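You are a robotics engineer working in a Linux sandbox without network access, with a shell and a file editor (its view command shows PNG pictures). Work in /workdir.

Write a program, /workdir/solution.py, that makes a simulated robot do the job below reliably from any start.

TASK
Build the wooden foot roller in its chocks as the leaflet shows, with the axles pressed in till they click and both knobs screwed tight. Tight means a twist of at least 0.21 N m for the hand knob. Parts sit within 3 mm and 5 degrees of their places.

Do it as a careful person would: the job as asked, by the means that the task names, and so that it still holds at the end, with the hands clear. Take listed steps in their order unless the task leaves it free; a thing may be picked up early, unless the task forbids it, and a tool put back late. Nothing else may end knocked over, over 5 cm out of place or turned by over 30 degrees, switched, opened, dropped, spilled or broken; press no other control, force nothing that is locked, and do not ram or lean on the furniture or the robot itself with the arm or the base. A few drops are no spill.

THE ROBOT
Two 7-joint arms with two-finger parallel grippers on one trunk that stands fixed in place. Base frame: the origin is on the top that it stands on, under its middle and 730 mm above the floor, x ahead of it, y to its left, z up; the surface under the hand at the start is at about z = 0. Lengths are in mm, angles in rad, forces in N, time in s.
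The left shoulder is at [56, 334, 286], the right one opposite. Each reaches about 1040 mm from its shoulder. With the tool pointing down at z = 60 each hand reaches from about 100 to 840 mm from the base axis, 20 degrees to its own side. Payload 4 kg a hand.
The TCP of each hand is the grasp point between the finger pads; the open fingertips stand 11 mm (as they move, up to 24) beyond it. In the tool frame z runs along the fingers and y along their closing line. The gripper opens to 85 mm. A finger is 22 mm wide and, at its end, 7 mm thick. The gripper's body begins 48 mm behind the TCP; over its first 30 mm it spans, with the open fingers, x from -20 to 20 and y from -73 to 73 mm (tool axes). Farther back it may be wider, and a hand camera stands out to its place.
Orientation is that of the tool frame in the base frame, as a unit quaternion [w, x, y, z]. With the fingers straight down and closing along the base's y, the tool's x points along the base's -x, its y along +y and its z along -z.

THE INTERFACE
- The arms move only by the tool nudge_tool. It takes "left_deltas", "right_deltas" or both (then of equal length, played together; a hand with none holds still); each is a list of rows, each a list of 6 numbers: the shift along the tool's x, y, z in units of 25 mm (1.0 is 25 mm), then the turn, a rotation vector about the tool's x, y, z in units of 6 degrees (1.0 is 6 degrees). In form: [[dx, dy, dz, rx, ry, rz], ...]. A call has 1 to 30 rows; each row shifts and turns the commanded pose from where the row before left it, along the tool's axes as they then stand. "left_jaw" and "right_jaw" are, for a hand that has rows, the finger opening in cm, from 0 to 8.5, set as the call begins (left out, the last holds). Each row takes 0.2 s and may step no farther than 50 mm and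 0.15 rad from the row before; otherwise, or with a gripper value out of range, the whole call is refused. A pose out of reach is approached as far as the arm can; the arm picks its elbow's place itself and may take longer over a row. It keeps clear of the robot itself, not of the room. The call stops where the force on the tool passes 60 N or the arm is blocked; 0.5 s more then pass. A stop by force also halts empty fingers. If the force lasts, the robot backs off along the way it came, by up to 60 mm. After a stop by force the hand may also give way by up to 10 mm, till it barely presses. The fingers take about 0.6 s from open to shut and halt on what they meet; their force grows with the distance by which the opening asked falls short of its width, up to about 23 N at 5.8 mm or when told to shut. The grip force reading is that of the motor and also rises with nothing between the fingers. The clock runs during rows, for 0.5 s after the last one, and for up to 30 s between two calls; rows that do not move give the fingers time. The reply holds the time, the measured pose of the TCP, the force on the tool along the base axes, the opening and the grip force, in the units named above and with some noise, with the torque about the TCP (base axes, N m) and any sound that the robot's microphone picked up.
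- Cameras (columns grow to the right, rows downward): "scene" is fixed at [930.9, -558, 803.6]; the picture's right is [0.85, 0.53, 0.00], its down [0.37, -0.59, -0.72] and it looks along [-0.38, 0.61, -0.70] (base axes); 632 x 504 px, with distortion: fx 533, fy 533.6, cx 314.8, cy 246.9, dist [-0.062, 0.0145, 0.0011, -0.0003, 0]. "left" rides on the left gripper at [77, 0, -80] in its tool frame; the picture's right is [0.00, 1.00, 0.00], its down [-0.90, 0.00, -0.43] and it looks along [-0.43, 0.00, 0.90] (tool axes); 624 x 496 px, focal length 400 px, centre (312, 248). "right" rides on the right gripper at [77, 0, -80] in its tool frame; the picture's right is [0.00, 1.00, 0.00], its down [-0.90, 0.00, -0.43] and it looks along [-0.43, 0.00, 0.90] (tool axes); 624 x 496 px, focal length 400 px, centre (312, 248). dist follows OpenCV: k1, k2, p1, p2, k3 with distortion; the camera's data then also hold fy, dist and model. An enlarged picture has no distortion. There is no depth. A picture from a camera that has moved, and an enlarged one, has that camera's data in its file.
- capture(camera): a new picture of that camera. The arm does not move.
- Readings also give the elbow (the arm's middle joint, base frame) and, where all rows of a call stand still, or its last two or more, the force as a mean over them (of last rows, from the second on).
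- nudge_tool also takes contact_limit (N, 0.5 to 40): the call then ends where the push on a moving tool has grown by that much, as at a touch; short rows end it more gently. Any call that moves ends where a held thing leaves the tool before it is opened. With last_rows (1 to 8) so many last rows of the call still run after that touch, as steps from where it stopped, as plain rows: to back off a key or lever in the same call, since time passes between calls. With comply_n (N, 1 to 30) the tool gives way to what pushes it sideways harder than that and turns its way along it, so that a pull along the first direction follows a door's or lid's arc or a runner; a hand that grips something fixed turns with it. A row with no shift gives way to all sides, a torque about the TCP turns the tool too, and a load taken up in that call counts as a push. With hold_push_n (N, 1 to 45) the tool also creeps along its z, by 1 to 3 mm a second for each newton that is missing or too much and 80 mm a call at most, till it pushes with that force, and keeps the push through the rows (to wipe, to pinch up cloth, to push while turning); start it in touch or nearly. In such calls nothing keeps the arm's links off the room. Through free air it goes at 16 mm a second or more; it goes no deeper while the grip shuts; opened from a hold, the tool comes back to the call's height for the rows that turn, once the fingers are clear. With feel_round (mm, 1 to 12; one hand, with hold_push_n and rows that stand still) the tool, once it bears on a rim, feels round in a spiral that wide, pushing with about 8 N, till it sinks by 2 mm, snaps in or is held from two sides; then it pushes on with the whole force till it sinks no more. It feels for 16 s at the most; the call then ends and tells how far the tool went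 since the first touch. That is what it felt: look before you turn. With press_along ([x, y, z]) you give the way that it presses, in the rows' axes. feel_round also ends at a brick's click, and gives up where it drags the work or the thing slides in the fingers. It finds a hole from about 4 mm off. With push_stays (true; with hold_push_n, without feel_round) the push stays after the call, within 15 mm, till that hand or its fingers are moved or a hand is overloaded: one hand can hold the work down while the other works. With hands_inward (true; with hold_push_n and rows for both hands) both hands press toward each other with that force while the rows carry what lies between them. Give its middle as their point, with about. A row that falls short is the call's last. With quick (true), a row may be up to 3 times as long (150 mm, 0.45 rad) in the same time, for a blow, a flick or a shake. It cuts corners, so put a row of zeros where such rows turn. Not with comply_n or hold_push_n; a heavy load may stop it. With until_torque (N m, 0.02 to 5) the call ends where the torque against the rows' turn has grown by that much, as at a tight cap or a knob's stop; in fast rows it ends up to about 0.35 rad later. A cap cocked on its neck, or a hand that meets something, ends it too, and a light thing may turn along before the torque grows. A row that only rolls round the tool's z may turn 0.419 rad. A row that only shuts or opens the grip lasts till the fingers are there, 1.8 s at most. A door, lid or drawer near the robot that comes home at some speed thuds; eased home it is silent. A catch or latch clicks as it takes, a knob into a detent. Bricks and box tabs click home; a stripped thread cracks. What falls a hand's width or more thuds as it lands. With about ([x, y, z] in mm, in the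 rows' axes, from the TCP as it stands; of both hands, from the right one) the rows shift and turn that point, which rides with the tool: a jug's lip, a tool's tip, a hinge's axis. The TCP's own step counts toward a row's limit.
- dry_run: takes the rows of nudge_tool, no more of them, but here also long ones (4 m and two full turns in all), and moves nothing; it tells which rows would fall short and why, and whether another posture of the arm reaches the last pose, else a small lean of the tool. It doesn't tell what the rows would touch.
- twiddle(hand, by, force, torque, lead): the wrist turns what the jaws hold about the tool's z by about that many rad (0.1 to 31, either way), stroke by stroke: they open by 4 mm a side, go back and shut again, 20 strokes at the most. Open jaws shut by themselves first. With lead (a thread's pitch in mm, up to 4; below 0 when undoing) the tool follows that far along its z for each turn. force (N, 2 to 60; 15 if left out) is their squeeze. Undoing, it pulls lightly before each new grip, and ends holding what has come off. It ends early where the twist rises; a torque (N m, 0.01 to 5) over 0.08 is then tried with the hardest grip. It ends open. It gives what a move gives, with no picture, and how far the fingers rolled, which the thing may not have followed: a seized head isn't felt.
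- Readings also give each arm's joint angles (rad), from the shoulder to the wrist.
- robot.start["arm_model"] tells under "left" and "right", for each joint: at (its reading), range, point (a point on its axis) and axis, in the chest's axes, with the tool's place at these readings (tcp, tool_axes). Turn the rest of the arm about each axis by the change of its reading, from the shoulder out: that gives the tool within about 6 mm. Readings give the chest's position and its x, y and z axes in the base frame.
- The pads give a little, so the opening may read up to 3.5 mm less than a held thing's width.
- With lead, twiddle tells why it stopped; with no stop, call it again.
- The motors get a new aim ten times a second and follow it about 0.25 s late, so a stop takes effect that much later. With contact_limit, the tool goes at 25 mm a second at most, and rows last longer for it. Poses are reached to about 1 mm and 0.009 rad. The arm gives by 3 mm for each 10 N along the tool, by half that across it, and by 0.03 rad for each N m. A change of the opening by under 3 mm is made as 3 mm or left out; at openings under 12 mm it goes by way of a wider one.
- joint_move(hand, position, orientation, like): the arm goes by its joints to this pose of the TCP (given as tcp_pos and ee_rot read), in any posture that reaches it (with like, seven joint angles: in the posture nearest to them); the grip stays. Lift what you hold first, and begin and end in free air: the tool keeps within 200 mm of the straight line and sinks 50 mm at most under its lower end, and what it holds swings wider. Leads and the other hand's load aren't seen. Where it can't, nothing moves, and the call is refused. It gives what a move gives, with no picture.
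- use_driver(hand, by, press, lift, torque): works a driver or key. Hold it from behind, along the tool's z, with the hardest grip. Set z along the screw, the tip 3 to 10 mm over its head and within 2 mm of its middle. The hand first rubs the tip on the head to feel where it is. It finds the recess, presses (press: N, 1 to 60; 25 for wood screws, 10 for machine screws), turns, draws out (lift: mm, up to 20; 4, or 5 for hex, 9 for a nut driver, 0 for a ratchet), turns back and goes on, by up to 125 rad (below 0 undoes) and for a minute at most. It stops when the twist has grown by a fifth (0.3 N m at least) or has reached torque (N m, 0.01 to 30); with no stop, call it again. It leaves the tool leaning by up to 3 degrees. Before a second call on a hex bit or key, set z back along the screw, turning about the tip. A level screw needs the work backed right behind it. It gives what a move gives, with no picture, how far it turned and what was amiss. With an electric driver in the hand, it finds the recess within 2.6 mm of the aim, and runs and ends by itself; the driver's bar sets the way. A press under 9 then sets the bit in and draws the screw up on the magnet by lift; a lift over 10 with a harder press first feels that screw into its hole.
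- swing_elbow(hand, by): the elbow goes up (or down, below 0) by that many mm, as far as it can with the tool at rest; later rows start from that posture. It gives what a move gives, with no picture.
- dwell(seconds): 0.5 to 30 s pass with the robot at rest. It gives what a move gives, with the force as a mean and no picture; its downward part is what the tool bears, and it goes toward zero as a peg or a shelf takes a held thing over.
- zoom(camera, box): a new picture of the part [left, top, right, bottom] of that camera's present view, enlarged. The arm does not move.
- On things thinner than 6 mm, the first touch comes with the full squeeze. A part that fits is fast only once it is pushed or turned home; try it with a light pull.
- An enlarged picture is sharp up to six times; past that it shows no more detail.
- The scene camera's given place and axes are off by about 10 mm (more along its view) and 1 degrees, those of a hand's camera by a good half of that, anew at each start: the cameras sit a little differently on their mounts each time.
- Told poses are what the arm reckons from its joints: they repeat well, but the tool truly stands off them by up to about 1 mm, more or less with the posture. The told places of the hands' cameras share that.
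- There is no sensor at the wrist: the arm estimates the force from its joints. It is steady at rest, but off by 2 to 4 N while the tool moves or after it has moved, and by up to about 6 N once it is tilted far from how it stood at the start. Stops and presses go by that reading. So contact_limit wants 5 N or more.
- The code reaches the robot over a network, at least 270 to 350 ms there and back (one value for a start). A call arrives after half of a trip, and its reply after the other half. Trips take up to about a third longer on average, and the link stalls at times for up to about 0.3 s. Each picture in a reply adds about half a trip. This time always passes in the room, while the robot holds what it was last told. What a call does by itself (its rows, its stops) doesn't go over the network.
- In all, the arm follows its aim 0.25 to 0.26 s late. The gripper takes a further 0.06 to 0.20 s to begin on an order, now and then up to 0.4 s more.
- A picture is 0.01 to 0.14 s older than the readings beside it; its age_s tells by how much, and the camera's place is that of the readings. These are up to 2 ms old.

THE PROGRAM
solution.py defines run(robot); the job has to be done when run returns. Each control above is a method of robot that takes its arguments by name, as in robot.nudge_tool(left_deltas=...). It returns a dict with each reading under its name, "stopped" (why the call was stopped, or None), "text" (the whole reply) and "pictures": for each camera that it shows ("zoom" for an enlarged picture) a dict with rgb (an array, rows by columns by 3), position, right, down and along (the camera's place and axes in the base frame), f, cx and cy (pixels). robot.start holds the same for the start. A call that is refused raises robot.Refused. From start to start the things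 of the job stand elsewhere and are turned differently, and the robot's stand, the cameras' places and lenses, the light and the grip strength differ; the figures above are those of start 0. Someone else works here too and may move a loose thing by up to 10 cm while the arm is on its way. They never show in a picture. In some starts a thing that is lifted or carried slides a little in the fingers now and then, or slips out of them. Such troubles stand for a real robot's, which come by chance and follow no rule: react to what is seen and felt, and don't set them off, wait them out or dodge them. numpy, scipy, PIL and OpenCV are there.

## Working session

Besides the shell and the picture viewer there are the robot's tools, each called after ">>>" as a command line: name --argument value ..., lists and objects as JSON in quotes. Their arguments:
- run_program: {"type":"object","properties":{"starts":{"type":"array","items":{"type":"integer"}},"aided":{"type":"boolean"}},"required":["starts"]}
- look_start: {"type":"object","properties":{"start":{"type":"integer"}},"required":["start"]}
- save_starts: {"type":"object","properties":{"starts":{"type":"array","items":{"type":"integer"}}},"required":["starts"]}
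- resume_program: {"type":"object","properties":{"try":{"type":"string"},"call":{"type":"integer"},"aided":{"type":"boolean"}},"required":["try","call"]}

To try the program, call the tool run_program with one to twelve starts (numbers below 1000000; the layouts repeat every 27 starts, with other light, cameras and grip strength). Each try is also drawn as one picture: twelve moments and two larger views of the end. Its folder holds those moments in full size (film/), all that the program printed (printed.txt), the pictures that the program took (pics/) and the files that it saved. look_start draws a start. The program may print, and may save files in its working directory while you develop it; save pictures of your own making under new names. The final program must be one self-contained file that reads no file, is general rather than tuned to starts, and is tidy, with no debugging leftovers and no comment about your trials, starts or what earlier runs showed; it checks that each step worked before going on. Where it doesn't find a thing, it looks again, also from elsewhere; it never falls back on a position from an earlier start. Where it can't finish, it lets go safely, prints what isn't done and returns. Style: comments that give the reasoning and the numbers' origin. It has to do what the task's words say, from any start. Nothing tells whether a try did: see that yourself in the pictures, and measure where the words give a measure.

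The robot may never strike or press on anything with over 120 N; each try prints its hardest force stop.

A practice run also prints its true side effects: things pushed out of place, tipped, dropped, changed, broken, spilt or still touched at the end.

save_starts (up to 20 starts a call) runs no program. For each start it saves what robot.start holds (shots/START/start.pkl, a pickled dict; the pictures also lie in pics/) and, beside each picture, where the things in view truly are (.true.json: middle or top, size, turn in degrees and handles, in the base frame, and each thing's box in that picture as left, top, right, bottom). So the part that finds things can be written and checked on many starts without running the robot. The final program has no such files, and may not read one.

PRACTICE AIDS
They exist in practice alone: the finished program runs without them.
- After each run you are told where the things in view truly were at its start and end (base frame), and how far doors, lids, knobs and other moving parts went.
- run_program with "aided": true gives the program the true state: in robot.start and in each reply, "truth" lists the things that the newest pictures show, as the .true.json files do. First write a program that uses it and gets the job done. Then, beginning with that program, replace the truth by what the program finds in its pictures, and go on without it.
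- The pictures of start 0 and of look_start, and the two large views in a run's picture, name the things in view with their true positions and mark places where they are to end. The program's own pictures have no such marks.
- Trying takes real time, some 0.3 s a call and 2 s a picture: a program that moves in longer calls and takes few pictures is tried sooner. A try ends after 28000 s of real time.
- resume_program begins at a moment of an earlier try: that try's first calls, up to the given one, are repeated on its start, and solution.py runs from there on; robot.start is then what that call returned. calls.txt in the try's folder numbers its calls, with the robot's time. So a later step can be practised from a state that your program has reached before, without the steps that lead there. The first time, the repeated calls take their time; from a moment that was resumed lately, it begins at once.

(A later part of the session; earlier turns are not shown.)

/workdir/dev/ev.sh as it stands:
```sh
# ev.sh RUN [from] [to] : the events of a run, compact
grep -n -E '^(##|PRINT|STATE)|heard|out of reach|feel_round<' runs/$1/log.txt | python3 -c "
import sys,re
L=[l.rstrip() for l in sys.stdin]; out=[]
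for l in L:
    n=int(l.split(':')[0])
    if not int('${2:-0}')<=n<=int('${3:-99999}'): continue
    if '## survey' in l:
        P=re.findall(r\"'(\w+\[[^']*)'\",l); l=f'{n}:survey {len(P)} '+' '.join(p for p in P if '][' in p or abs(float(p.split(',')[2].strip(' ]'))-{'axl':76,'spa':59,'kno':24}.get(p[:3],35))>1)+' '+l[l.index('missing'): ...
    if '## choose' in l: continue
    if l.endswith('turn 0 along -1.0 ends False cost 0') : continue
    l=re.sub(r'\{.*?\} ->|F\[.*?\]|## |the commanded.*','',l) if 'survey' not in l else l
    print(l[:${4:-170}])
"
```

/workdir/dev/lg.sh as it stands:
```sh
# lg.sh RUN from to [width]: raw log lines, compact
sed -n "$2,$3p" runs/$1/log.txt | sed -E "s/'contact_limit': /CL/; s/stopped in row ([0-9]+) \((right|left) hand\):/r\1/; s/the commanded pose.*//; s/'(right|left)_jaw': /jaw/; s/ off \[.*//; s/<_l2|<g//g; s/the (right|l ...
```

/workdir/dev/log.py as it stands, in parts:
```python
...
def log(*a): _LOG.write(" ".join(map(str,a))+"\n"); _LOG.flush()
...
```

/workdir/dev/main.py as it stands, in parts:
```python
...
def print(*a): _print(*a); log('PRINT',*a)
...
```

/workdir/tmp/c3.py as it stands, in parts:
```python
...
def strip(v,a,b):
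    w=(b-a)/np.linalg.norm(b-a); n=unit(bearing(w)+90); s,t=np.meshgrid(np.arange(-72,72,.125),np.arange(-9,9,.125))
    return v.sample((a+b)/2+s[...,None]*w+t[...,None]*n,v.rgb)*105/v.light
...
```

>>> run_program --starts '[61,63,64,65,46,74,51,52]' --aided true

```text
start 61: the program ran to its end; ended at 1915 s after 837 calls; force stops 0; side effects: none; picture: runs/020_start61/film.png
truly, at the start (base frame, mm): ribbed roller middle [332.0, -352.0, 15.0], turned -96.0 degrees; studded roller middle [460.0, 128.0, 35.0], turned 172.0 degrees; waisted roller middle [553.0, 307.0, 35.0], turned -42.0 degrees; studded roller middle [448.0, -231.0, 35.0], turned 47.0 degrees; ribbed roller middle [575.0, 198.0, 35.0], turned 115.0 degrees; studded roller middle [597.0, -128.0, 35.0], turned 104.0 degrees; ribbed roller middle [564.0, -357.0, 35.0], turned -20.0 degrees; waisted roller middle [390.0, -287.0, 35.0], turned -64.0 degrees; ribbed roller middle [628.0, 145.0, 35.0], turned 90.0 degrees; studded roller middle [457.0, 242.0, 35.0], turned -7.0 degrees; spacer middle [633.0, -195.0, 59.0], turned 90.0 degrees; spacer middle [633.0, 45.0, 59.0], turned 90.0 degrees; side rail with holes middle [415.0, -52.0, 20.0], turned 86.0 degrees; axle middle [438.0, -465.0, 76.0], turned 90.0 degrees; axle middle [438.0, -420.0, 76.0], turned 90.0 degrees; axle middle [438.0, -375.0, 76.0], turned 90.0 degrees
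truly, at the end (base frame, mm): ribbed roller middle [534.0, -115.0, 97.0], turned -90.0 degrees; studded roller middle [533.0, -34.0, 51.0], turned 173.0 degrees; waisted roller middle [534.0, -75.0, 97.0], turned -2.0 degrees; studded roller middle [534.0, -115.0, 51.0], turned 55.0 degrees; ribbed roller middle [533.0, 6.0, 51.0], turned 97.0 degrees; studded roller middle [534.0, -155.0, 97.0], turned 20.0 degrees; ribbed roller middle [534.0, -155.0, 51.0], turned -54.0 degrees; waisted roller middle [534.0, -75.0, 51.0], turned -50.0 degrees; ribbed roller middle [534.0, -35.0, 97.0], turned 90.0 degrees; studded roller middle [533.0, 5.0, 97.0], turned -41.0 degrees; spacer middle [534.0, -197.0, 75.0], turned 90.0 degrees; spacer middle [534.0, 47.0, 75.0], turned 90.0 degrees; side rail with holes middle [534.0, -75.0, 130.0], turned 90.0 degrees; axle middle [533.0, -35.0, 76.0], turned 84.0 degrees; axle middle [533.0, 5.0, 76.0], turned 87.0 degrees; hand knob middle [534.0, 47.0, 150.0], turned 172.0 degrees
Setback: the ribbed part is not where it was seen.
Setback: the waisted part is not where it was seen.
Setback: the ribbed part is not where it was seen.
Setback: the ribbed part is not where it was seen.
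Setback: a part slipped out of the left hand.
The foot roller is built.

start 63: the program ran to its end; ended at 1180 s after 407 calls; force stops 0; side effects: none; picture: runs/020_start63/film.png
truly, at the start (base frame, mm): ribbed roller middle [681.0, -262.0, 35.0], turned -4.0 degrees; studded roller middle [620.0, 411.0, 35.0], turned -65.0 degrees; waisted roller middle [504.0, 243.0, 35.0], turned 168.0 degrees; studded roller middle [393.0, -262.0, 35.0], turned -16.0 degrees; ribbed roller middle [495.0, 403.0, 35.0], turned 143.0 degrees; studded roller middle [667.0, -187.0, 35.0], turned 126.0 degrees; ribbed roller middle [472.0, -278.0, 35.0], turned 5.0 degrees; waisted roller middle [682.0, -28.0, 35.0], turned 132.0 degrees; ribbed roller middle [438.0, 279.0, 35.0], turned -57.0 degrees; studded roller middle [577.0, 237.0, 35.0], turned -83.0 degrees; spacer middle [633.0, -95.0, 59.0], turned 90.0 degrees; spacer middle [633.0, 145.0, 59.0], turned 90.0 degrees; side rail with holes middle [447.0, 59.0, 20.0], turned -89.0 degrees; axle middle [438.0, -365.0, 76.0], turned 90.0 degrees; axle middle [438.0, -320.0, 76.0], turned 90.0 degrees; axle middle [438.0, -275.0, 76.0], turned 90.0 degrees
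truly, at the end (base frame, mm): ribbed roller middle [533.0, -54.0, 51.0], turned -7.0 degrees; studded roller middle [533.0, 66.0, 51.0], turned -57.0 degrees; waisted roller middle [534.0, 26.0, 97.0], turned -164.0 degrees; studded roller middle [532.0, -54.0, 97.0], turned 74.0 degrees; ribbed roller middle [534.0, 105.0, 51.0], turned 143.0 degrees; studded roller middle [533.0, -15.0, 51.0], turned 126.0 degrees; ribbed roller middle [534.0, -15.0, 97.0], turned 5.0 degrees; waisted roller middle [533.0, 25.0, 51.0], turned 125.0 degrees; ribbed roller middle [533.0, 66.0, 97.0], turned -96.0 degrees; studded roller middle [534.0, 105.0, 97.0], turned -124.0 degrees; spacer middle [533.0, -97.0, 75.0], turned 90.0 degrees; spacer middle [534.0, 148.0, 75.0], turned 90.0 degrees; side rail with holes middle [533.0, 25.0, 130.0], turned -90.0 degrees; hand knob middle [533.0, -97.0, 150.0], turned -36.0 degrees; hand knob middle [534.0, 147.0, 150.0], turned 54.0 degrees; small yellow t-shirt middle [243.0, -379.0, 28.0], its own corners (two of the hem, then the upper outer ends) [[306.0, -397.0, 2.0], [277.0, -310.0, 2.0], [247.0, -283.0, 1.0], [287.0, -461.0, 1.0]], the middle of its top edge [143.0, -358.0, 2.0], 20% lying open
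The foot roller is built.

start 64: the program ran to its end; ended at 1579 s after 605 calls; force stops 0; side effects: none; picture: runs/020_start64/film.png
truly, at the start (base frame, mm): ribbed roller middle [394.0, -390.0, 35.0], turned 176.0 degrees; studded roller middle [635.0, 163.0, 35.0], turned -82.0 degrees; waisted roller middle [504.0, 166.0, 35.0], turned -9.0 degrees; studded roller middle [608.0, -441.0, 35.0], turned 85.0 degrees; ribbed roller middle [501.0, 238.0, 35.0], turned -165.0 degrees; studded roller middle [604.0, -120.0, 35.0], turned 150.0 degrees; ribbed roller middle [489.0, -416.0, 35.0], turned 134.0 degrees; waisted roller middle [403.0, -269.0, 35.0], turned -73.0 degrees; ribbed roller middle [605.0, 311.0, 35.0], turned 85.0 degrees; studded roller middle [574.0, 214.0, 35.0], turned 128.0 degrees; spacer middle [633.0, -195.0, 59.0], turned 90.0 degrees; spacer middle [633.0, 45.0, 59.0], turned 90.0 degrees; side rail with holes middle [451.0, -85.0, 20.0], turned 93.0 degrees; axle middle [438.0, -465.0, 76.0], turned 90.0 degrees; axle middle [438.0, -420.0, 76.0], turned 90.0 degrees; axle middle [438.0, -375.0, 76.0], turned 90.0 degrees
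truly, at the end (base frame, mm): ribbed roller middle [532.0, -115.0, 97.0], turned -89.0 degrees; studded roller middle [533.0, 5.0, 97.0], turned -82.0 degrees; waisted roller middle [533.0, -75.0, 51.0], turned -46.0 degrees; studded roller middle [532.0, -115.0, 51.0], turned 96.0 degrees; ribbed roller middle [533.0, -35.0, 97.0], turned 145.0 degrees; studded roller middle [532.0, -155.0, 97.0], turned 89.0 degrees; ribbed roller middle [533.0, -155.0, 51.0], turned -149.0 degrees; waisted roller middle [532.0, -75.0, 97.0], turned -143.0 degrees; ribbed roller middle [533.0, 5.0, 51.0], turned 87.0 degrees; studded roller middle [533.0, -35.0, 51.0], turned 87.0 degrees; spacer middle [532.0, -197.0, 75.0], turned -113.0 degrees; spacer middle [533.0, 46.0, 75.0], turned 90.0 degrees; side rail with holes middle [533.0, -74.0, 130.0], turned 90.0 degrees; hand knob middle [533.0, -197.0, 150.0], turned 79.0 degrees; hand knob middle [534.0, 47.0, 150.0], turned 78.0 degrees; small yellow t-shirt middle [243.0, -479.0, 28.0], its own corners (two of the hem, then the upper outer ends) [[306.0, -497.0, 2.0], [277.0, -410.0, 2.0], [247.0, -383.0, 1.0], [287.0, -561.0, 1.0]], the middle of its top edge [143.0, -458.0, 2.0], 20% lying open
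Setback: the spacer part won't go on.
Setback: the spacer part is not where it was seen.
Setback: the spacer part is not where it was seen.
The foot roller is built.

start 65: the program ran to its end; ended at 1528 s after 583 calls; force stops 0; side effects: none; picture: runs/020_start65/film.png
truly, at the start (base frame, mm): ribbed roller middle [594.0, -185.0, 35.0], turned -168.0 degrees; studded roller middle [465.0, 399.0, 35.0], turned 18.0 degrees; waisted roller middle [613.0, 233.0, 35.0], turned -94.0 degrees; studded roller middle [329.0, -240.0, 15.0], turned -93.0 degrees; ribbed roller middle [627.0, 293.0, 35.0], turned 132.0 degrees; studded roller middle [489.0, -170.0, 35.0], turned 31.0 degrees; ribbed roller middle [666.0, -280.0, 35.0], turned 20.0 degrees; waisted roller middle [492.0, -276.0, 35.0], turned -119.0 degrees; ribbed roller middle [633.0, 376.0, 35.0], turned 22.0 degrees; studded roller middle [545.0, 375.0, 35.0], turned 14.0 degrees; spacer middle [633.0, -95.0, 59.0], turned 90.0 degrees; spacer middle [633.0, 145.0, 59.0], turned 90.0 degrees; side rail with holes middle [423.0, 25.0, 20.0], turned 90.0 degrees; axle middle [438.0, -365.0, 76.0], turned 90.0 degrees; axle middle [438.0, -320.0, 76.0], turned 90.0 degrees; axle middle [438.0, -275.0, 76.0], turned 90.0 degrees
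truly, at the end (base frame, mm): ribbed roller middle [533.0, -15.0, 97.0], turned -162.0 degrees; studded roller middle [534.0, 65.0, 51.0], turned 8.0 degrees; waisted roller middle [534.0, 25.0, 97.0], turned -91.0 degrees; studded roller middle [533.0, -55.0, 97.0], turned -91.0 degrees; ribbed roller middle [534.0, 65.0, 97.0], turned 127.0 degrees; studded roller middle [533.0, -15.0, 51.0], turned 89.0 degrees; ribbed roller middle [533.0, -55.0, 51.0], turned 16.0 degrees; waisted roller middle [533.0, 24.0, 51.0], turned -43.0 degrees; ribbed roller middle [533.0, 105.0, 51.0], turned 52.0 degrees; studded roller middle [533.0, 105.0, 97.0], turned 12.0 degrees; spacer middle [532.0, -97.0, 75.0], turned 68.0 degrees; spacer middle [534.0, 147.0, 75.0], turned 90.0 degrees; side rail with holes middle [533.0, 24.0, 130.0], turned 89.0 degrees; hand knob middle [533.0, -97.0, 150.0], turned 90.0 degrees; hand knob middle [534.0, 147.0, 150.0], turned 161.0 degrees; small yellow t-shirt middle [243.0, -379.0, 28.0], its own corners (two of the hem, then the upper outer ends) [[306.0, -397.0, 2.0], [277.0, -310.0, 2.0], [247.0, -283.0, 1.0], [287.0, -461.0, 1.0]], the middle of its top edge [143.0, -358.0, 2.0], 20% lying open
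Setback: the ribbed part is not where it was seen.
Setback: the hand met something on its way down to a part.
The foot roller is built.

start 46: the program ran to its end; ended at 394 s after 194 calls; force stops 0; side effects: none; picture: runs/020_start46/film.png
truly, at the start (base frame, mm): ribbed roller middle [608.0, -22.0, 35.0], turned 80.0 degrees; studded roller middle [605.0, 317.0, 35.0], turned 156.0 degrees; waisted roller middle [545.0, 182.0, 35.0], turned -168.0 degrees; studded roller middle [680.0, -216.0, 35.0], turned -90.0 degrees; ribbed roller middle [446.0, 234.0, 35.0], turned -21.0 degrees; studded roller middle [627.0, -387.0, 35.0], turned -173.0 degrees; ribbed roller middle [678.0, -318.0, 35.0], turned 75.0 degrees; waisted roller middle [334.0, -380.0, 15.0], turned 84.0 degrees; ribbed roller middle [618.0, 240.0, 35.0], turned 99.0 degrees; studded roller middle [553.0, 265.0, 35.0], turned 90.0 degrees; spacer middle [633.0, -145.0, 59.0], turned 90.0 degrees; spacer middle [633.0, 95.0, 59.0], turned 90.0 degrees; side rail with holes middle [423.0, -25.0, 20.0], turned 90.0 degrees; axle middle [438.0, -415.0, 76.0], turned 90.0 degrees; axle middle [438.0, -370.0, 76.0], turned 90.0 degrees; axle middle [438.0, -325.0, 76.0], turned 90.0 degrees
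truly, at the end (base frame, mm): ribbed roller middle [608.0, -22.0, 35.0], turned 80.0 degrees; studded roller middle [605.0, 317.0, 35.0], turned 156.0 degrees; waisted roller middle [545.0, 182.0, 35.0], turned -168.0 degrees; studded roller middle [680.0, -216.0, 35.0], turned -90.0 degrees; ribbed roller middle [446.0, 234.0, 35.0], turned -21.0 degrees; studded roller middle [627.0, -387.0, 35.0], turned -173.0 degrees; ribbed roller middle [678.0, -318.0, 35.0], turned 75.0 degrees; waisted roller middle [334.0, -380.0, 15.0], turned 84.0 degrees; ribbed roller middle [618.0, 240.0, 35.0], turned 99.0 degrees; studded roller middle [553.0, 265.0, 35.0], turned 90.0 degrees; spacer middle [633.0, -145.0, 59.0], turned 90.0 degrees; spacer middle [633.0, 95.0, 59.0], turned 90.0 degrees; side rail with holes middle [423.0, -25.0, 20.0], turned 90.0 degrees; axle middle [533.0, -106.0, 76.0], turned 90.0 degrees; axle middle [533.0, -66.0, 76.0], turned 88.0 degrees; axle middle [548.0, 3.0, 32.0], turned 177.0 degrees
Not finished, as an axle won't click. Not done: axles, lower rollers, upper rollers, spacers, top rail, knobs.

start 74: the program ran to its end; ended at 1482 s after 601 calls; force stops 0; side effects: none; picture: runs/020_start74/film.png
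truly, at the start (base frame, mm): ribbed roller middle [673.0, -325.0, 35.0], turned 134.0 degrees; studded roller middle [595.0, 334.0, 35.0], turned -38.0 degrees; waisted roller middle [510.0, 240.0, 35.0], turned -85.0 degrees; studded roller middle [683.0, -186.0, 35.0], turned -87.0 degrees; ribbed roller middle [606.0, 395.0, 35.0], turned 82.0 degrees; studded roller middle [400.0, -246.0, 35.0], turned 150.0 degrees; ribbed roller middle [487.0, -282.0, 35.0], turned 153.0 degrees; waisted roller middle [719.0, -35.0, 15.0], turned -89.0 degrees; ribbed roller middle [600.0, 245.0, 35.0], turned -73.0 degrees; studded roller middle [505.0, 313.0, 35.0], turned 161.0 degrees; spacer middle [633.0, -95.0, 59.0], turned 90.0 degrees; spacer middle [633.0, 145.0, 59.0], turned 90.0 degrees; side rail with holes middle [440.0, 94.0, 20.0], turned -88.0 degrees; axle middle [438.0, -365.0, 76.0], turned 90.0 degrees; axle middle [438.0, -320.0, 76.0], turned 90.0 degrees; axle middle [438.0, -275.0, 76.0], turned 90.0 degrees
truly, at the end (base frame, mm): ribbed roller middle [533.0, -56.0, 51.0], turned 90.0 degrees; studded roller middle [534.0, 64.0, 51.0], turned -40.0 degrees; waisted roller middle [533.0, 25.0, 51.0], turned -53.0 degrees; studded roller middle [533.0, -16.0, 51.0], turned -93.0 degrees; ribbed roller middle [533.0, 104.0, 51.0], turned 91.0 degrees; studded roller middle [532.0, -55.0, 97.0], turned -121.0 degrees; ribbed roller middle [533.0, -16.0, 97.0], turned -118.0 degrees; waisted roller middle [534.0, 24.0, 97.0], turned -161.0 degrees; ribbed roller middle [534.0, 65.0, 97.0], turned -96.0 degrees; studded roller middle [533.0, 105.0, 97.0], turned 179.0 degrees; spacer middle [533.0, -98.0, 75.0], turned 90.0 degrees; spacer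 middle [533.0, 146.0, 75.0], turned 89.0 degrees; side rail with holes middle [533.0, 24.0, 130.0], turned -90.0 degrees; hand knob middle [533.0, 147.0, 150.0], turned -32.0 degrees; hand knob middle [533.0, -97.0, 150.0], turned 72.0 degrees; small yellow t-shirt middle [243.0, -379.0, 28.0], its own corners (two of the hem, then the upper outer ends) [[306.0, -397.0, 2.0], [277.0, -310.0, 2.0], [247.0, -283.0, 1.0], [287.0, -461.0, 1.0]], the middle of its top edge [143.0, -358.0, 2.0], 20% lying open
Setback: the ribbed part is not where it was seen.
Setback: a part slipped out of the right hand.
The foot roller is built.

start 51: the program ran to its end; ended at 29 s after 16 calls; force stops 0; side effects: none; picture: runs/020_start51/film.png
truly, at the start (base frame, mm): ribbed roller middle [677.0, -169.0, 35.0], turned 61.0 degrees; studded roller middle [620.0, 312.0, 35.0], turned -4.0 degrees; waisted roller middle [600.0, 245.0, 35.0], turned -101.0 degrees; studded roller middle [716.0, -416.0, 15.0], turned 91.0 degrees; ribbed roller middle [553.0, 285.0, 35.0], turned 90.0 degrees; studded roller middle [354.0, -327.0, 23.0], turned 28.0 degrees; ribbed roller middle [394.0, -402.0, 35.0], turned 123.0 degrees; waisted roller middle [678.0, -290.0, 35.0], turned -79.0 degrees; ribbed roller middle [502.0, 305.0, 35.0], turned -72.0 degrees; spacer middle [633.0, -195.0, 59.0], turned 90.0 degrees; side rail with holes middle [423.0, -75.0, 20.0], turned 90.0 degrees; axle middle [438.0, -465.0, 76.0], turned 90.0 degrees; axle middle [438.0, -420.0, 76.0], turned 90.0 degrees; axle middle [438.0, -375.0, 76.0], turned 90.0 degrees; axle middle [438.0, -330.0, 76.0], turned 90.0 degrees; axle middle [438.0, -285.0, 76.0], turned 90.0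 degrees
truly, at the end (base frame, mm): ribbed roller middle [677.0, -169.0, 35.0], turned 61.0 degrees; studded roller middle [620.0, 312.0, 35.0], turned -4.0 degrees; waisted roller middle [600.0, 245.0, 35.0], turned -101.0 degrees; studded roller middle [716.0, -416.0, 15.0], turned 91.0 degrees; ribbed roller middle [553.0, 285.0, 35.0], turned 90.0 degrees; studded roller middle [354.0, -327.0, 23.0], turned 28.0 degrees; ribbed roller middle [394.0, -402.0, 35.0], turned 123.0 degrees; waisted roller middle [678.0, -290.0, 35.0], turned -79.0 degrees; ribbed roller middle [502.0, 305.0, 35.0], turned -72.0 degrees; spacer middle [633.0, -195.0, 59.0], turned 90.0 degrees; side rail with holes middle [423.0, -75.0, 20.0], turned 90.0 degrees; axle middle [438.0, -465.0, 76.0], turned 90.0 degrees; axle middle [438.0, -420.0, 76.0], turned 90.0 degrees; axle middle [438.0, -375.0, 76.0], turned 90.0 degrees; axle middle [438.0, -330.0, 76.0], turned 90.0 degrees; axle middle [438.0, -285.0, 76.0], turned 90.0 degrees
Not finished, as the base rail is not to be seen. Not done: axles, lower rollers, upper rollers, spacers, top rail, knobs.

start 52: the program ran to its end; ended at 1674 s after 673 calls; force stops 0; side effects: none; picture: runs/020_start52/film.png
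truly, at the start (base frame, mm): ribbed roller middle [608.0, -235.0, 35.0], turned -10.0 degrees; studded roller middle [501.0, 236.0, 35.0], turned 164.0 degrees; waisted roller middle [619.0, 305.0, 35.0], turned -83.0 degrees; studded roller middle [490.0, -286.0, 35.0], turned 60.0 degrees; ribbed roller middle [578.0, 246.0, 35.0], turned -71.0 degrees; studded roller middle [677.0, -425.0, 35.0], turned -13.0 degrees; ribbed roller middle [684.0, -105.0, 35.0], turned 19.0 degrees; waisted roller middle [688.0, -353.0, 35.0], turned 65.0 degrees; ribbed roller middle [555.0, 164.0, 35.0], turned 97.0 degrees; studded roller middle [615.0, 174.0, 35.0], turned -171.0 degrees; spacer middle [633.0, -195.0, 59.0], turned 90.0 degrees; spacer middle [633.0, 45.0, 59.0], turned 90.0 degrees; side rail with holes middle [440.0, -19.0, 20.0], turned 76.0 degrees; axle middle [438.0, -465.0, 76.0], turned 90.0 degrees; axle middle [438.0, -420.0, 76.0], turned 90.0 degrees; axle middle [438.0, -375.0, 76.0], turned 90.0 degrees
truly, at the end (base frame, mm): ribbed roller middle [534.0, -115.0, 97.0], turned 52.0 degrees; studded roller middle [534.0, -35.0, 51.0], turned -151.0 degrees; waisted roller middle [533.0, -75.0, 51.0], turned -49.0 degrees; studded roller middle [534.0, -155.0, 97.0], turned 138.0 degrees; ribbed roller middle [533.0, 5.0, 51.0], turned -45.0 degrees; studded roller middle [533.0, -115.0, 51.0], turned 124.0 degrees; ribbed roller middle [533.0, -156.0, 51.0], turned 16.0 degrees; waisted roller middle [533.0, -75.0, 97.0], turned 104.0 degrees; ribbed roller middle [533.0, -35.0, 97.0], turned 92.0 degrees; studded roller middle [533.0, 5.0, 97.0], turned -128.0 degrees; spacer middle [532.0, -198.0, 75.0], turned 127.0 degrees; spacer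 middle [534.0, 47.0, 75.0], turned 90.0 degrees; side rail with holes middle [532.0, -75.0, 130.0], turned 90.0 degrees; hand knob middle [533.0, -197.0, 150.0], turned -48.0 degrees; hand knob middle [533.0, 47.0, 150.0], turned -56.0 degrees; small yellow t-shirt middle [243.0, -479.0, 28.0], its own corners (two of the hem, then the upper outer ends) [[306.0, -497.0, 2.0], [277.0, -410.0, 2.0], [247.0, -383.0, 1.0], [287.0, -561.0, 1.0]], the middle of its top edge [143.0, -458.0, 2.0], 20% lying open
Setback: the studded part is not where it was seen.
Setback: the waisted part is not where it was seen.
Setback: the studded part is not where it was seen.
Setback: the studded part is not where it was seen.
Setback: the waisted part is not where it was seen.
Setback: the waisted part is not where it was seen.
Setback: the spacer part is not where it was seen.
Setback: the spacer part is not where it was seen.
The foot roller is built.
```

```bash
cd /workdir; n=$(wc -l < runs/020_start46/log.txt); bash dev/lg.sh 020_start46 $((n-125)) $n 175 | awk 'NR<45 || NR%4==0 || /feel_round|heard|PRINT/' | cut -c1-190
```

```text
119.6 r travel<survey  {jaw8.5} -> [383.3, -24.0, 308.6] y-89.9 F[0.1, -1.2, 1.5] gap 85.1 
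   PIC v037 survey
123.0 r travel<survey  {jaw8.5} -> [641.3, -54.8, 308.7] y-89.9 F[-1.0, -0.6, 1.1] gap 85.1 
   PIC v038 survey
125.2 r travel<survey  {jaw8.5} -> [676.5, -143.5, 309.1] y-89.9 F[0.3, -1.0, -0.3] gap 85.1 
   PIC v039 survey
127.6 r travel<survey  {jaw8.5} -> [699.6, -245.5, 309.0] y-89.8 F[-1.4, -1.2, 2.2] gap 85.1 
   PIC v040 survey
129.8 r travel<survey  {jaw8.5} -> [702.4, -355.4, 308.7] y-90.2 F[-0.9, -0.6, 1.3] gap 85.1 
   PIC v041 survey
132.2 r travel<survey  {jaw8.5} -> [692.4, -462.8, 308.5] y-90.2 F[0.5, -1.2, 2.4] gap 85.1 
   PIC v042 survey
## survey ['studded[627.4, -386.5, 35.0]', 'studded[606.0, 317.6, 35.0]', 'studded[554.0, 265.6, 35.0]', 'ribbed[446.9, 234.4, 35.0]', 'ribbed[619.1, 240.7, 35.0]', 'ribbed[67
## choose right axle[438.0, -414.6, 76.0] cost 0 yaw -90.0 Slot(kind='axle', place=-80.0, bottom=16.0)
144.4 r travel<take  {jaw2.4} -> [437.2, -414.5, 204.1] y-90.2 F[-0.1, -1.1, 1.7] gap 24.3 
145.6 r travel<take   -> [437.4, -414.4, 200.7] y-90.2 F[0.4, -1.8, 1.2] gap 24.3 
   PIC v043 sight
## sight axle[438.3, -415.8, 76.0]
147.3 r descend<take   -> [438.3, -415.8, 200.2] y-90.2 F[0.6, -1.3, 1.6] gap 24.3 
152.5 r touches<descend<take  {CL7.0} -> [438.3, -415.2, 90.0] y-90.2 F[-1.3, 0.9, 1.7] gap 24.3 
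154.5 r set_jaw<close_on<take  {jaw0.0} -> [438.5, -415.3, 90.2] y-90.2 F[-1.2, 0.8, 1.8] gap 8.0 
156.1 r rise<take   -> [438.2, -415.7, 115.3] y-90.2 F[-0.6, -1.0, 0.1] gap 8.0 
157.9 r rise<take   -> [438.0, -415.1, 257.9] y-90.2 F[-0.4, 1.6, -0.6] gap 8.0 
   PIC v044 take
## take True right yaw -90 tilt 0 turn 0 along -1.0 ends False cost 25 load [ 0.3 -0.  14.2]
161.1 r travel<lower<press_axle   -> [532.7, -104.7, 256.6] y-90.2 F[-1.1, -1.0, -0.1] gap 8.0 
162.9 r travel<lower<press_axle   -> [532.3, -105.1, 133.0] y-90.2 F[-1.1, -1.2, 1.3] gap 8.0 
166.1 r touches<lower<press_axle  {CL7.0} -> [532.9, -105.1, 90.1] y-90.2 F[-0.9, -1.5, 2.2] gap 8.0 ['heard: snap', 'r11 TOUCH']
167.1 r rise<press_axle<fit   -> [532.6, -105.2, 90.1] y-90.2 F[-0.1, 0.1, -1.0] gap 8.0 
168.9 r set_jaw<release<fit  {jaw2.4} -> [532.7, -105.2, 91.0] y-90.2 F[-0.5, -0.1, 0.4] gap 23.7 
## choose right axle[438.0, -369.6, 76.0] cost 0 yaw -90.0 Slot(kind='axle', place=-40.0, bottom=16.0)
170.6 r rise<travel<take   -> [532.3, -104.7, 205.8] y-90.2 F[-1.2, 0.0, 2.9] gap 23.7 
173.0 r travel<take  {jaw2.4} -> [438.0, -369.8, 205.6] y-90.0 F[-0.8, -1.3, 0.1] gap 23.7 
174.2 r travel<take   -> [438.3, -369.9, 201.2] y-90.0 F[-0.1, -1.1, 1.4] gap 23.7 
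   PIC v045 sight
## sight axle[438.2, -369.6, 76.0]
175.9 r descend<take   -> [438.3, -370.0, 201.4] y-90.0 F[-0.1, -1.1, 1.3] gap 23.7 
181.3 r touches<descend<take  {CL7.0} -> [438.4, -369.9, 91.0] y-89.6 F[0.1, 0.1, 2.5] gap 23.7 
183.3 r set_jaw<close_on<take  {jaw0.0} -> [438.4, -369.8, 90.9] y-89.6 F[0.2, 0.2, 2.7] gap 8.0 
185.0 r rise<take   -> [438.5, -369.9, 115.8] y-89.6 F[-1.0, -1.7, -0.4] gap 8.0 
186.9 r rise<take   -> [438.3, -369.3, 259.3] y-90.2 F[0.1, -1.3, 0.1] gap 8.0 
   PIC v046 take
## take True right yaw -90 tilt 0 turn 0 along -1.0 ends False cost 25 load [-0.3 -0.  14.9]
190.7 r travel<lower<press_axle   -> [533.1, -64.4, 258.5] y-90.0 F[-1.8, 0.7, 0.4] gap 8.0 
197.5 r rise<press_axle<fit   -> [533.3, -64.5, 91.0] y-90.0 F[-2.6, -2.9, 14.1] gap 8.0 ['heard: snap']
203.7 r rise<travel<take   -> [533.3, -64.1, 205.2] y-90.0 F[-1.0, -0.1, 0.2] gap 23.7 
## sight axle[438.3, -324.6, 76.0]
217.7 r rise<take   -> [438.0, -324.0, 115.0] y-90.1 F[-2.2, 1.1, 0.7] gap 8.0 
222.7 r travel<lower<press_axle   -> [533.5, -23.9, 258.3] y-90.0 F[-0.9, -0.6, -1.0] gap 8.0 
245.3 r feel_round<lower<press_axle  {'hold_push_n': 8, 'feel_round': 5} -> [534.3, -22.1, 90.2] y-88.9 F[-4.1, 2.0, 6.8] gap 8.0 ['went: [0.4, 1.0, -1.0]']
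246.3 r rise<feel_round<lower   -> [535.2, -25.6, 106.7] y-89.1 F[-1.4, 0.0, -0.5] gap 8.0 
266.4 r feel_round<lower<press_axle  {'hold_push_n': 8, 'feel_round': 5} -> [527.7, -33.3, 100.6] y-89.3 F[2.2, -1.5, 9.4] gap 8.0 ['went: [-5.2, -3.4, -0.5]']
267.4 r rise<feel_round<lower   -> [524.8, -32.5, 114.8] y-89.1 F[0.0, -1.0, 0.3] gap 8.0 
288.4 r feel_round<lower<press_axle  {'hold_push_n': 8, 'feel_round': 5} -> [528.5, -13.9, 100.1] y-89.2 F[1.5, -4.5, 9.7] gap 8.0 ['went: [-5.3, 2.8, -0.4]']
289.4 r rise<feel_round<lower   -> [527.5, -13.1, 114.8] y-89.2 F[0.1, -1.0, 0.7] gap 8.0 
294.8 r rise<press_axle<fit   -> [533.8, -22.6, 99.9] y-89.2 F[-3.1, -1.6, 13.7] gap 8.0 
298.8 r rise<press_axle<fit   -> [533.4, -23.7, 98.0] y-89.2 F[0.8, -0.7, 0.9] gap 8.0 
316.2 r feel_round<press_axle<fit  {'hold_push_n': 8, 'feel_round': 5} -> [536.3, -28.1, 93.4] y-88.5 F[2.0, 3.6, 8.6] gap 8.0 ['went: [3.1, -5.0, -4.5]']
317.2 r rise<feel_round<press_axle   -> [535.1, -30.9, 108.6] y-88.5 F[-1.0, -1.0, 2.2] gap 8.0 
319.2 r rise<press_axle<fit   -> [534.1, -31.2, 99.1] y-88.6 F[-0.2, 0.0, 0.8] gap 8.0 
323.3 r rise<press_axle<fit   -> [534.8, -27.9, 91.6] y-88.5 F[-2.8, 2.0, 13.4] gap 8.0 
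327.3 r rise<press_axle<fit   -> [535.2, -20.7, 79.7] y-88.1 F[-0.9, 9.2, 15.6] gap 8.0 
331.4 r rise<press_axle<fit   -> [535.4, -15.9, 61.8] y-87.6 F[3.9, 16.7, 12.0] gap 8.0 
348.0 r feel_round<press_axle<fit  {'hold_push_n': 8, 'feel_round': 5} -> [547.1, -17.0, 52.7] y-92.5 F[1.0, -0.8, 7.8] gap 8.0 ['went: [11.1, 0.4, -1.4]']
349.0 r rise<feel_round<press_axle   -> [544.8, -17.3, 67.2] y-92.4 F[-1.2, -1.8, 0.7] gap 8.0 
352.0 r rise<press_axle<fit   -> [544.5, -17.2, 55.2] y-92.4 F[-1.6, -0.3, 1.3] gap 8.0 
356.1 r rise<press_axle<fit   -> [546.5, -17.6, 52.6] y-92.8 F[-3.5, -5.3, 22.9] gap 8.0 
360.1 r rise<press_axle<fit   -> [547.0, -17.1, 52.6] y-92.7 F[-11.9, -10.6, 48.8] gap 8.0 
378.5 r feel_round<press_axle<fit  {'hold_push_n': 8, 'feel_round': 5} -> [547.2, -12.1, 53.6] y-93.0 F[-3.1, -1.6, 8.1] gap 8.0 ['went: [2.0, 5.1, 0.9]']
379.7 r rise<feel_round<press_axle   -> [547.1, -11.4, 68.9] y-92.9 F[-0.1, -1.3, 1.8] gap 8.0 
381.3 r set_jaw<release<press_axle  {jaw3.0} -> [547.3, -11.8, 70.2] y-92.8 F[-0.9, 0.0, 0.3] gap 29.6 
PRINT Not finished, as an axle won't click. Not done: axles, lower rollers, upper rollers, spacers, top rail, knobs.
386.6 r set_jaw<release<let_go  {jaw4.0} -> [547.4, -11.8, 70.1] y-92.9 F[-1.0, 0.1, 0.1] gap 40.8 
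```

```bash
cd /workdir && n=$(grep -n '^217.7' runs/020_start46/log.txt | cut -d: -f1); bash dev/lg.sh 020_start46 $((n-4)) $((n+22)) 175; cat tools_m.py; python3 tools_m.py tmp/o.png 2 1 runs/020_start46/v046.png runs/020_start46/v048.png
```

```text
## sight axle[438.3, -324.6, 76.0]
208.8 r descend<take   -> [438.5, -324.0, 199.7] y-90.0 F[-0.5, 0.4, 1.4] gap 23.7 
214.0 r touches<descend<take  {CL7.0} -> [438.4, -324.0, 89.8] y-90.0 F[-1.1, 0.3, 1.8] gap 23.7 
216.0 r set_jaw<close_on<take  {jaw0.0} -> [438.4, -324.1, 90.1] y-90.0 F[-1.3, 0.1, 2.1] gap 8.0 
217.7 r rise<take   -> [438.0, -324.0, 115.0] y-90.1 F[-2.2, 1.1, 0.7] gap 8.0 
219.5 r rise<take   -> [438.0, -324.1, 257.6] y-90.0 F[-1.4, -0.3, 1.2] gap 8.0 
   PIC v048 take
## take True right yaw -90 tilt 0 turn 0 along -1.0 ends False cost 25 load [-1.1 -0.  14.1]
222.7 r travel<lower<press_axle   -> [533.5, -23.9, 258.3] y-90.0 F[-0.9, -0.6, -1.0] gap 8.0 
224.5 r travel<lower<press_axle   -> [533.5, -23.4, 133.6] y-90.0 F[0.4, 0.0, 1.5] gap 8.0 
227.3 r touches<lower<press_axle  {CL7.0} -> [534.0, -23.6, 100.5] y-90.0 F[-0.4, -0.5, 0.9] gap 8.0 ['r10 TOUCH']
245.3 r feel_round<lower<press_axle  {'hold_push_n': 8, 'feel_round': 5} -> [534.3, -22.1, 90.2] y-88.9 F[-4.1, 2.0, 6.8] gap 8.0 ['went: [0.4, 1.0, -1.0]']
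246.3 r rise<feel_round<lower   -> [535.2, -25.6, 106.7] y-89.1 F[-1.4, 0.0, -0.5] gap 8.0 
247.5 r touches<lower<press_axle  {CL7.0} -> [532.7, -30.2, 106.9] y-89.0 F[-0.8, 0.0, -0.3] gap 8.0 
249.0 r touches<lower<press_axle  {CL7.0} -> [532.8, -30.1, 101.4] y-89.0 F[-2.0, -0.6, 1.5] gap 8.0 ['r3 TOUCH']
266.4 r feel_round<lower<press_axle  {'hold_push_n': 8, 'feel_round': 5} -> [527.7, -33.3, 100.6] y-89.3 F[2.2, -1.5, 9.4] gap 8.0 ['went: [-5.2, -3.4, -0.5]']
267.4 r rise<feel_round<lower   -> [524.8, -32.5, 114.8] y-89.1 F[0.0, -1.0, 0.3] gap 8.0 
269.1 r touches<lower<press_axle  {CL7.0} -> [533.3, -16.8, 114.9] y-89.1 F[-2.4, -0.3, 1.2] gap 8.0 
271.0 r touches<lower<press_axle  {CL7.0} -> [533.8, -16.6, 100.8] y-89.1 F[-0.4, -1.5, 2.5] gap 8.0 ['r6 TOUCH']
288.4 r feel_round<lower<press_axle  {'hold_push_n': 8, 'feel_round': 5} -> [528.5, -13.9, 100.1] y-89.2 F[1.5, -4.5, 9.7] gap 8.0 ['went: [-5.3, 2.8, -0.4]']
289.4 r rise<feel_round<lower   -> [527.5, -13.1, 114.8] y-89.2 F[0.1, -1.0, 0.7] gap 8.0 
290.8 r touches<lower<press_axle  {CL7.0} -> [534.1, -23.6, 115.4] y-89.2 F[0.6, 0.7, 0.2] gap 8.0 
292.8 r touches<lower<press_axle  {CL7.0} -> [533.4, -23.4, 99.7] y-89.2 F[-0.2, 0.1, 1.1] gap 8.0 ['r6 TOUCH']
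293.8 r rise<press_axle<fit   -> [533.6, -23.1, 99.6] y-89.2 F[-1.7, -1.0, 7.4] gap 8.0 
294.8 r rise<press_axle<fit   -> [533.8, -22.6, 99.9] y-89.2 F[-3.1, -1.6, 13.7] gap 8.0 
295.8 r rise<press_axle<fit   -> [534.0, -21.4, 99.6] y-89.2 F[-4.0, -1.0, 19.3] gap 8.0 
296.8 r rise<press_axle<fit   -> [533.8, -19.2, 98.8] y-89.2 F[-4.4, 0.3, 22.4] gap 8.0 
import cv2,numpy as np,sys
def mont(files,out,cols=3,scale=1.0):
    ims=[cv2.imread(f) for f in files]
    h=max(i.shape[0] for i in ims); w=max(i.shape[1] for i in ims)
    rows=(len(ims)+cols-1)//cols
    M=np.zeros((rows*h,cols*w,3),np.uint8)
    for k,i in enumerate(ims):
        i=i.copy()
        cv2.putText(i,files[k][-28:],(3,14),0,0.5,(0,255,255),1)
        M[k//cols*h:k//cols*h+i.shape[0],k%cols*w:k%cols*w+i.shape[1]]=i
    if scale!=1: M=cv2.resize(M,None,fx=scale,fy=scale,interpolation=cv2.INTER_AREA if scale<1 else cv2.INTER_CUBIC)
    cv2.imwrite(out,M)
if __name__=='__main__':
    mont(sys.argv[4:],sys.argv[1],int(sys.argv[2]),float(sys.argv[3]))
```

View /workdir/tmp/o.png

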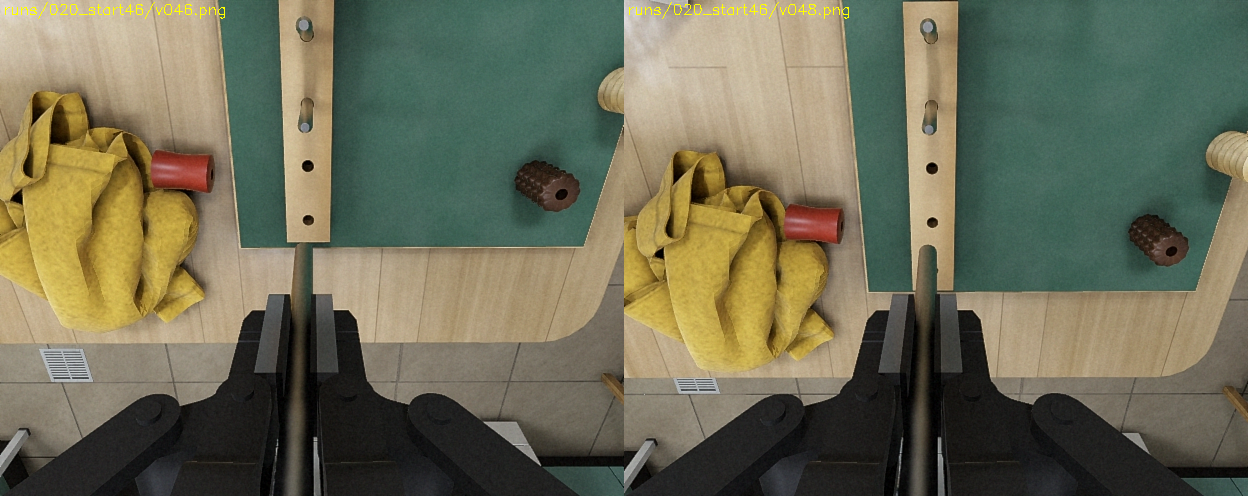

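```bash
cd /workdir && cat > dev/fr.py <<'E'
import sys,re,glob
for d in sorted(sum([glob.glob('runs/'+a+'*') for a in sys.argv[1:]],[])):
    try: L=[l for l in open(d+'/log.txt') if l[0].isdigit()]
    except: continue
    for i,l in enumerate(L):
        if "'feel_round'" in l:
            z=lambda s:float(re.search(r'-> \[[^,]*,[^,]*, ([^\]]*)\]',s).group(1))
            print(d[5:],l.split()[0],l.split()[2][11:30],'z',z(L[i-1]),'->',z(l),'dt %.0f'%(float(l.split()[0])-float(L[i-1].split()[0])),re.sub(r'the (right|left) tool went since the first touch|stopped in row . .(right|left) hand.:','',l[l.index('gap'):].strip())[:130])
E
python3 dev/fr.py 020 018 | cut -c1-200
```

```text
018_start28 129.6 lower<_l2 z 100.7 -> 89.8 dt 14 gap 8.0 [': [-2.2, -2.5, -1.7]', 'heard: snap', ' it sank and bears again, or is held from two sides']
018_start28 329.4 lower<_l2 z 102.7 -> 91.3 dt 9 gap 8.0 [': [-2.2, -3.0, -11.4]', ' it sank and bears again, or is held from two sides']
018_start28 365.7 lower<_l2 z 102.5 -> 91.6 dt 6 gap 8.0 [': [-2.7, -3.2, -10.9]', ' it sank and bears again, or is held from two sides']
020_start46 245.3 lower<press_axle z 100.5 -> 90.2 dt 18 gap 8.0 [': [0.4, 1.0, -1.0]']
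020_start46 266.4 lower<press_axle z 101.4 -> 100.6 dt 17 gap 8.0 [': [-5.2, -3.4, -0.5]']
020_start46 288.4 lower<press_axle z 100.8 -> 100.1 dt 17 gap 8.0 [': [-5.3, 2.8, -0.4]']
020_start46 316.2 press_axle<fit z 98.0 -> 93.4 dt 17 gap 8.0 [': [3.1, -5.0, -4.5]']
020_start46 348.0 press_axle<fit z 56.3 -> 52.7 dt 14 gap 8.0 [': [11.1, 0.4, -1.4]']
020_start46 378.5 press_axle<fit z 53.0 -> 53.6 dt 17 gap 8.0 [': [2.0, 5.1, 0.9]']
020_start52 247.0 lower<press_axle z 102.9 -> 93.0 dt 4 gap 8.1 [': [0.1, 0.8, -10.0]', ' it sank and bears again, or is held from two sides']
020_start52 1186.8 lower<fit z 178.2 -> 171.1 dt 18 gap 31.2 [': [-0.3, 0.1, -0.8]']
020_start52 1470.5 lower<fit z 179.5 -> 172.2 dt 18 gap 31.6 [': [-1.2, 0.1, -1.2]']
020_start61 202.2 lower<press_axle z 101.2 -> 89.9 dt 14 gap 8.0 [': [-1.8, -2.0, -1.9]', 'heard: snap', ' it sank and bears again, or is held from two sides']
020_start61 234.2 lower<press_axle z 102.2 -> 90.6 dt 4 gap 8.0 [': [-1.1, -0.9, -11.5]', 'heard: snap', ' it sank and bears again, or is held from two sides']
020_start61 305.2 lower<press_axle z 102.7 -> 91.5 dt 9 gap 8.0 [': [-2.8, 1.1, -11.0]', ' it sank and bears again, or is held from two sides']
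020_start61 345.1 lower<press_axle z 103.8 -> 92.3 dt 7 gap 8.0 [': [-3.6, 2.9, -11.4]', ' it sank and bears again, or is held from two sides']
020_start63 111.5 lower<press_axle z 101.8 -> 90.0 dt 3 gap 8.0 [': [-0.1, -1.0, -0.9]', 'heard: snap', ' it sank and bears again, or is held from two sides']
020_start63 948.5 lower<fit z 181.8 -> 172.0 dt 18 gap 31.3 [': [-0.5, 0.4, -0.1]']
020_start63 970.1 lower<fit z 179.9 -> 172.7 dt 18 gap 31.3 [': [-1.4, -7.2, -7.1]', ' it sank and bears again, or is held from two sides']
020_start64 118.3 lower<press_axle z 102.3 -> 91.8 dt 10 gap 8.0 [': [-2.3, 2.6, -10.3]', ' it sank and bears again, or is held from two sides']
020_start64 129.4 press_axle<fit z 88.8 -> 88.1 dt 2 gap 8.0 [': [-0.3, -2.9, -0.2]', 'heard: snap', ' it sank and bears again, or is held from two sides']
020_start64 177.2 lower<press_axle z 99.6 -> 89.2 dt 18 gap 8.0 [': [0.0, -0.2, -1.1]']
020_start64 195.2 lower<press_axle z 99.9 -> 88.9 dt 14 gap 8.0 [': [0.6, 5.3, -10.9]', ' it sank and bears again, or is held from two sides']
020_start64 655.2 lower<fit z 233.7 -> 231.5 dt 17 gap 20.0 [': [3.2, 4.1, -2.6]']
020_start64 676.9 lower<fit z 232.2 -> 228.9 dt 17 gap 18.4 [': [-4.4, 4.4, -3.3]']
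020_start64 698.7 lower<fit z 228.5 -> 224.8 dt 18 gap 18.4 [': [3.6, 5.0, -3.7]']
020_start64 720.9 lower<fit z 226.6 -> 176.4 dt 18 gap 18.4 [': [6.1, -11.5, -50.3]', ' it sank and bears again, or is held from two sides']
020_start65 213.4 lower<press_axle z 102.3 -> 91.3 dt 5 gap 8.1 [': [1.3, -1.8, -11.0]', ' it sank and bears again, or is held from two sides']
020_start65 843.1 lower<fit z 219.8 -> 140.5 dt 13 gap 20.0
020_start65 868.7 lower<fit z 142.7 -> 107.1 dt 21 gap 20.0 [': [-1.0, 4.2, -2.8]']
020_start65 913.5 lower<fit z 233.4 -> 154.1 dt 13 gap 20.0
020_start65 932.2 lower<fit z 156.9 -> 108.8 dt 14 gap 20.0 [': [-3.1, -0.9, 0.2]', ' it sank and bears again, or is held from two sides']
020_start65 1296.8 lower<fit z 181.4 -> 173.9 dt 4 gap 31.2 [': [-0.5, 0.9, -7.4]', ' it sank and bears again, or is held from two sides']
020_start74 173.2 lower<press_axle z 101.2 -> 90.9 dt 2 gap 8.1 [': [-0.1, -0.8, -1.0]', 'heard: snap', ' it sank and bears again, or is held from two sides']
020_start74 241.1 lower<press_axle z 101.5 -> 91.8 dt 4 gap 8.1 [': [-0.6, -0.4, -9.8]', ' it sank and bears again, or is held from two sides']
020_start74 1038.0 lower<fit z 180.9 -> 173.8 dt 3 gap 30.7 [': [-0.3, 0.2, -7.0]', ' it sank and bears again, or is held from two sides']
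```

```bash
cd /workdir && for r in 61 64 65 74 52; do echo == $r; bash dev/ev.sh 020_start$r 0 99999 150 | grep -v -E 'sight (axle|ribbed|studded|waisted|spacer)\[[^]]*\]$|turn 0 along (-5.0|19.0|-1.0) ends False|press_axle|feel_round' | cut -c1-150; done
```

```text
== 61
92:survey 19 ribbed[330.4, -352.1, 16.0][1.0, 0.0, 0.0] missing {}
203:PRINT Setback: the ribbed part is not where it was seen.
271:survey 14 ribbed[331.8, -351.7, 16.0][-0.98, 0.17, 0.0] missing {}
334:PRINT Setback: the waisted part is not where it was seen.
402:survey 11 ribbed[331.8, -352.0, 16.0][-0.98, 0.17, 0.0] missing {}
430:PRINT Setback: the ribbed part is not where it was seen.
499:survey 10 ribbed[332.3, -351.5, 16.0][-0.98, 0.17, 0.0] missing {}
596:sight ribbed[331.3, -349.5, 16.0][-0.99, 0.1, 0.0]
605:take True right yaw -186 tilt -30 turn 90 along 0.0 ends False cost 58 load [ 0.3  0.  16.8]
613:put_down ribbed[624.8, -353.4, 35.0]
624:PRINT Setback: the ribbed part is not where it was seen.
652:survey 5  missing {}
725:is_down True 137.0
732:sight knob[493.5, 294.7, 24.0]
741:PRINT Setback: a part slipped out of the left hand.
810:survey 2 knob[528.2, 109.2, 28.0][0.0, 1.0, 0.0] missing {}
816:sight knob[622.4, 281.7, 24.0]
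842:twist 0.5833333333333334
847:is_down True 161.1
852:sight knob[529.2, 107.2, 24.0]
853:take False left yaw 90 tilt 45 turn -90 along 4.5 ends False cost 9 load None
858:sight knob[528.7, 107.2, 24.0]
872:put_down knob[523.8, 172.2, 24.0]
880:sight knob[525.3, 172.2, 24.0]
914:twist 0.4000000000000001
919:is_down True 161.0
922:PRINT The foot roller is built.
== 64
51:survey 19  missing {}
377:PRINT Setback: the spacer part won't go on.
387:put_down spacer[550.1, -327.8, 59.0]
453:survey 4 spacer[550.8, -284.1, 22.0][-0.01, 1.0, 0.0] missing {}
476:sight spacer[549.8, -284.1, 22.0][0.01, 1.0, 0.0]
485:take True right yaw -91 tilt 45 turn -90 along 0.0 ends False cost 34 load [-6.  0. 22.]
493:put_down spacer[550.1, -327.8, 59.0]
504:PRINT Setback: the spacer part is not where it was seen.
531:survey 3  missing {}
541:PRINT Setback: the spacer part is not where it was seen.
568:survey 3  missing {}
616:is_down True 137.2
623:sight knob[451.5, 245.3, 24.0]
649:twist 0.45999999999999996
654:is_down True 160.8
661:sight knob[453.4, 165.3, 24.0]
689:twist 0.4766666666666666
694:is_down True 161.2
697:PRINT The foot roller is built.
== 65
92:survey 19 studded[328.9, -238.1, 16.0][1.0, 0.0, 0.0] missing {}
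240:PRINT Setback: the ribbed part is not where it was seen.
309:survey 12 studded[329.5, -239.8, 16.0][1.0, 0.0, 0.0] missing {}
442:sight studded[329.5, -240.8, 16.0][1.0, -0.05, -0.0]
451:take True right yaw -183 tilt -30 turn 90 along 0.0 ends False cost 57 load [ 0.6  0.  15.8]
459:put_down studded[549.1, -229.4, 35.0]
534:PRINT Setback: the hand met something on its way down to a part.
562:survey 2  missing {}
580:is_down True 137.5
586:sight knob[482.2, 321.3, 24.0]
613:twist 0.49333333333333335
618:is_down True 161.6
624:sight knob[471.2, 269.3, 24.0]
659:twist 0.4166666666666667
664:is_down True 161.6
667:PRINT The foot roller is built.
== 74
92:survey 19 waisted[720.7, -35.9, 16.0][1.0, 0.0, 0.0] missing {}
201:PRINT Setback: the ribbed part is not where it was seen.
269:survey 14 waisted[720.2, -35.4, 16.0][1.0, 0.0, 0.0] missing {}
281:PRINT Setback: a part slipped out of the right hand.
349:survey 14 waisted[720.6, -34.7, 16.0][1.0, 0.0, 0.0] missing {}
518:sight waisted[725.6, -34.7, 16.0][1.0, 0.0, 0.0]
527:take True right yaw 0 tilt -30 turn 90 along 0.0 ends False cost 54 load [-0.   0.  17.1]
535:put_down waisted[625.3, -203.2, 35.0]
609:is_down True 136.8
615:sight knob[493.0, 395.9, 24.0]
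642:twist 0.48333333333333334
647:is_down True 160.8
653:sight knob[453.9, 345.4, 24.0]
679:twist 0.5299999999999999
684:is_down True 160.5
687:PRINT The foot roller is built.
== 52
51:survey 19  missing {}
160:PRINT Setback: the studded part is not where it was seen.
187:survey 14  missing {}
196:PRINT Setback: the waisted part is not where it was seen.
223:survey 14  missing {}
287:PRINT Setback: the studded part is not where it was seen.
315:survey 11  missing {}
325:PRINT Setback: the studded part is not where it was seen.
352:survey 11  missing {}
398:PRINT Setback: the waisted part is not where it was seen.
425:survey 9  missing {}
471:PRINT Setback: the waisted part is not where it was seen.
499:survey 7  missing {}
563:PRINT Setback: the spacer part is not where it was seen.
590:survey 4  missing {}
618:PRINT Setback: the spacer part is not where it was seen.
646:survey 3  missing {}
683:is_down True 137.4
690:sight knob[447.3, 228.5, 24.0]
729:twist 0.4033333333333333
734:is_down True 161.2
741:sight knob[468.0, 161.4, 24.0]
773:twist 0.4266666666666667
778:is_down True 161.4
781:PRINT The foot roller is built.
```

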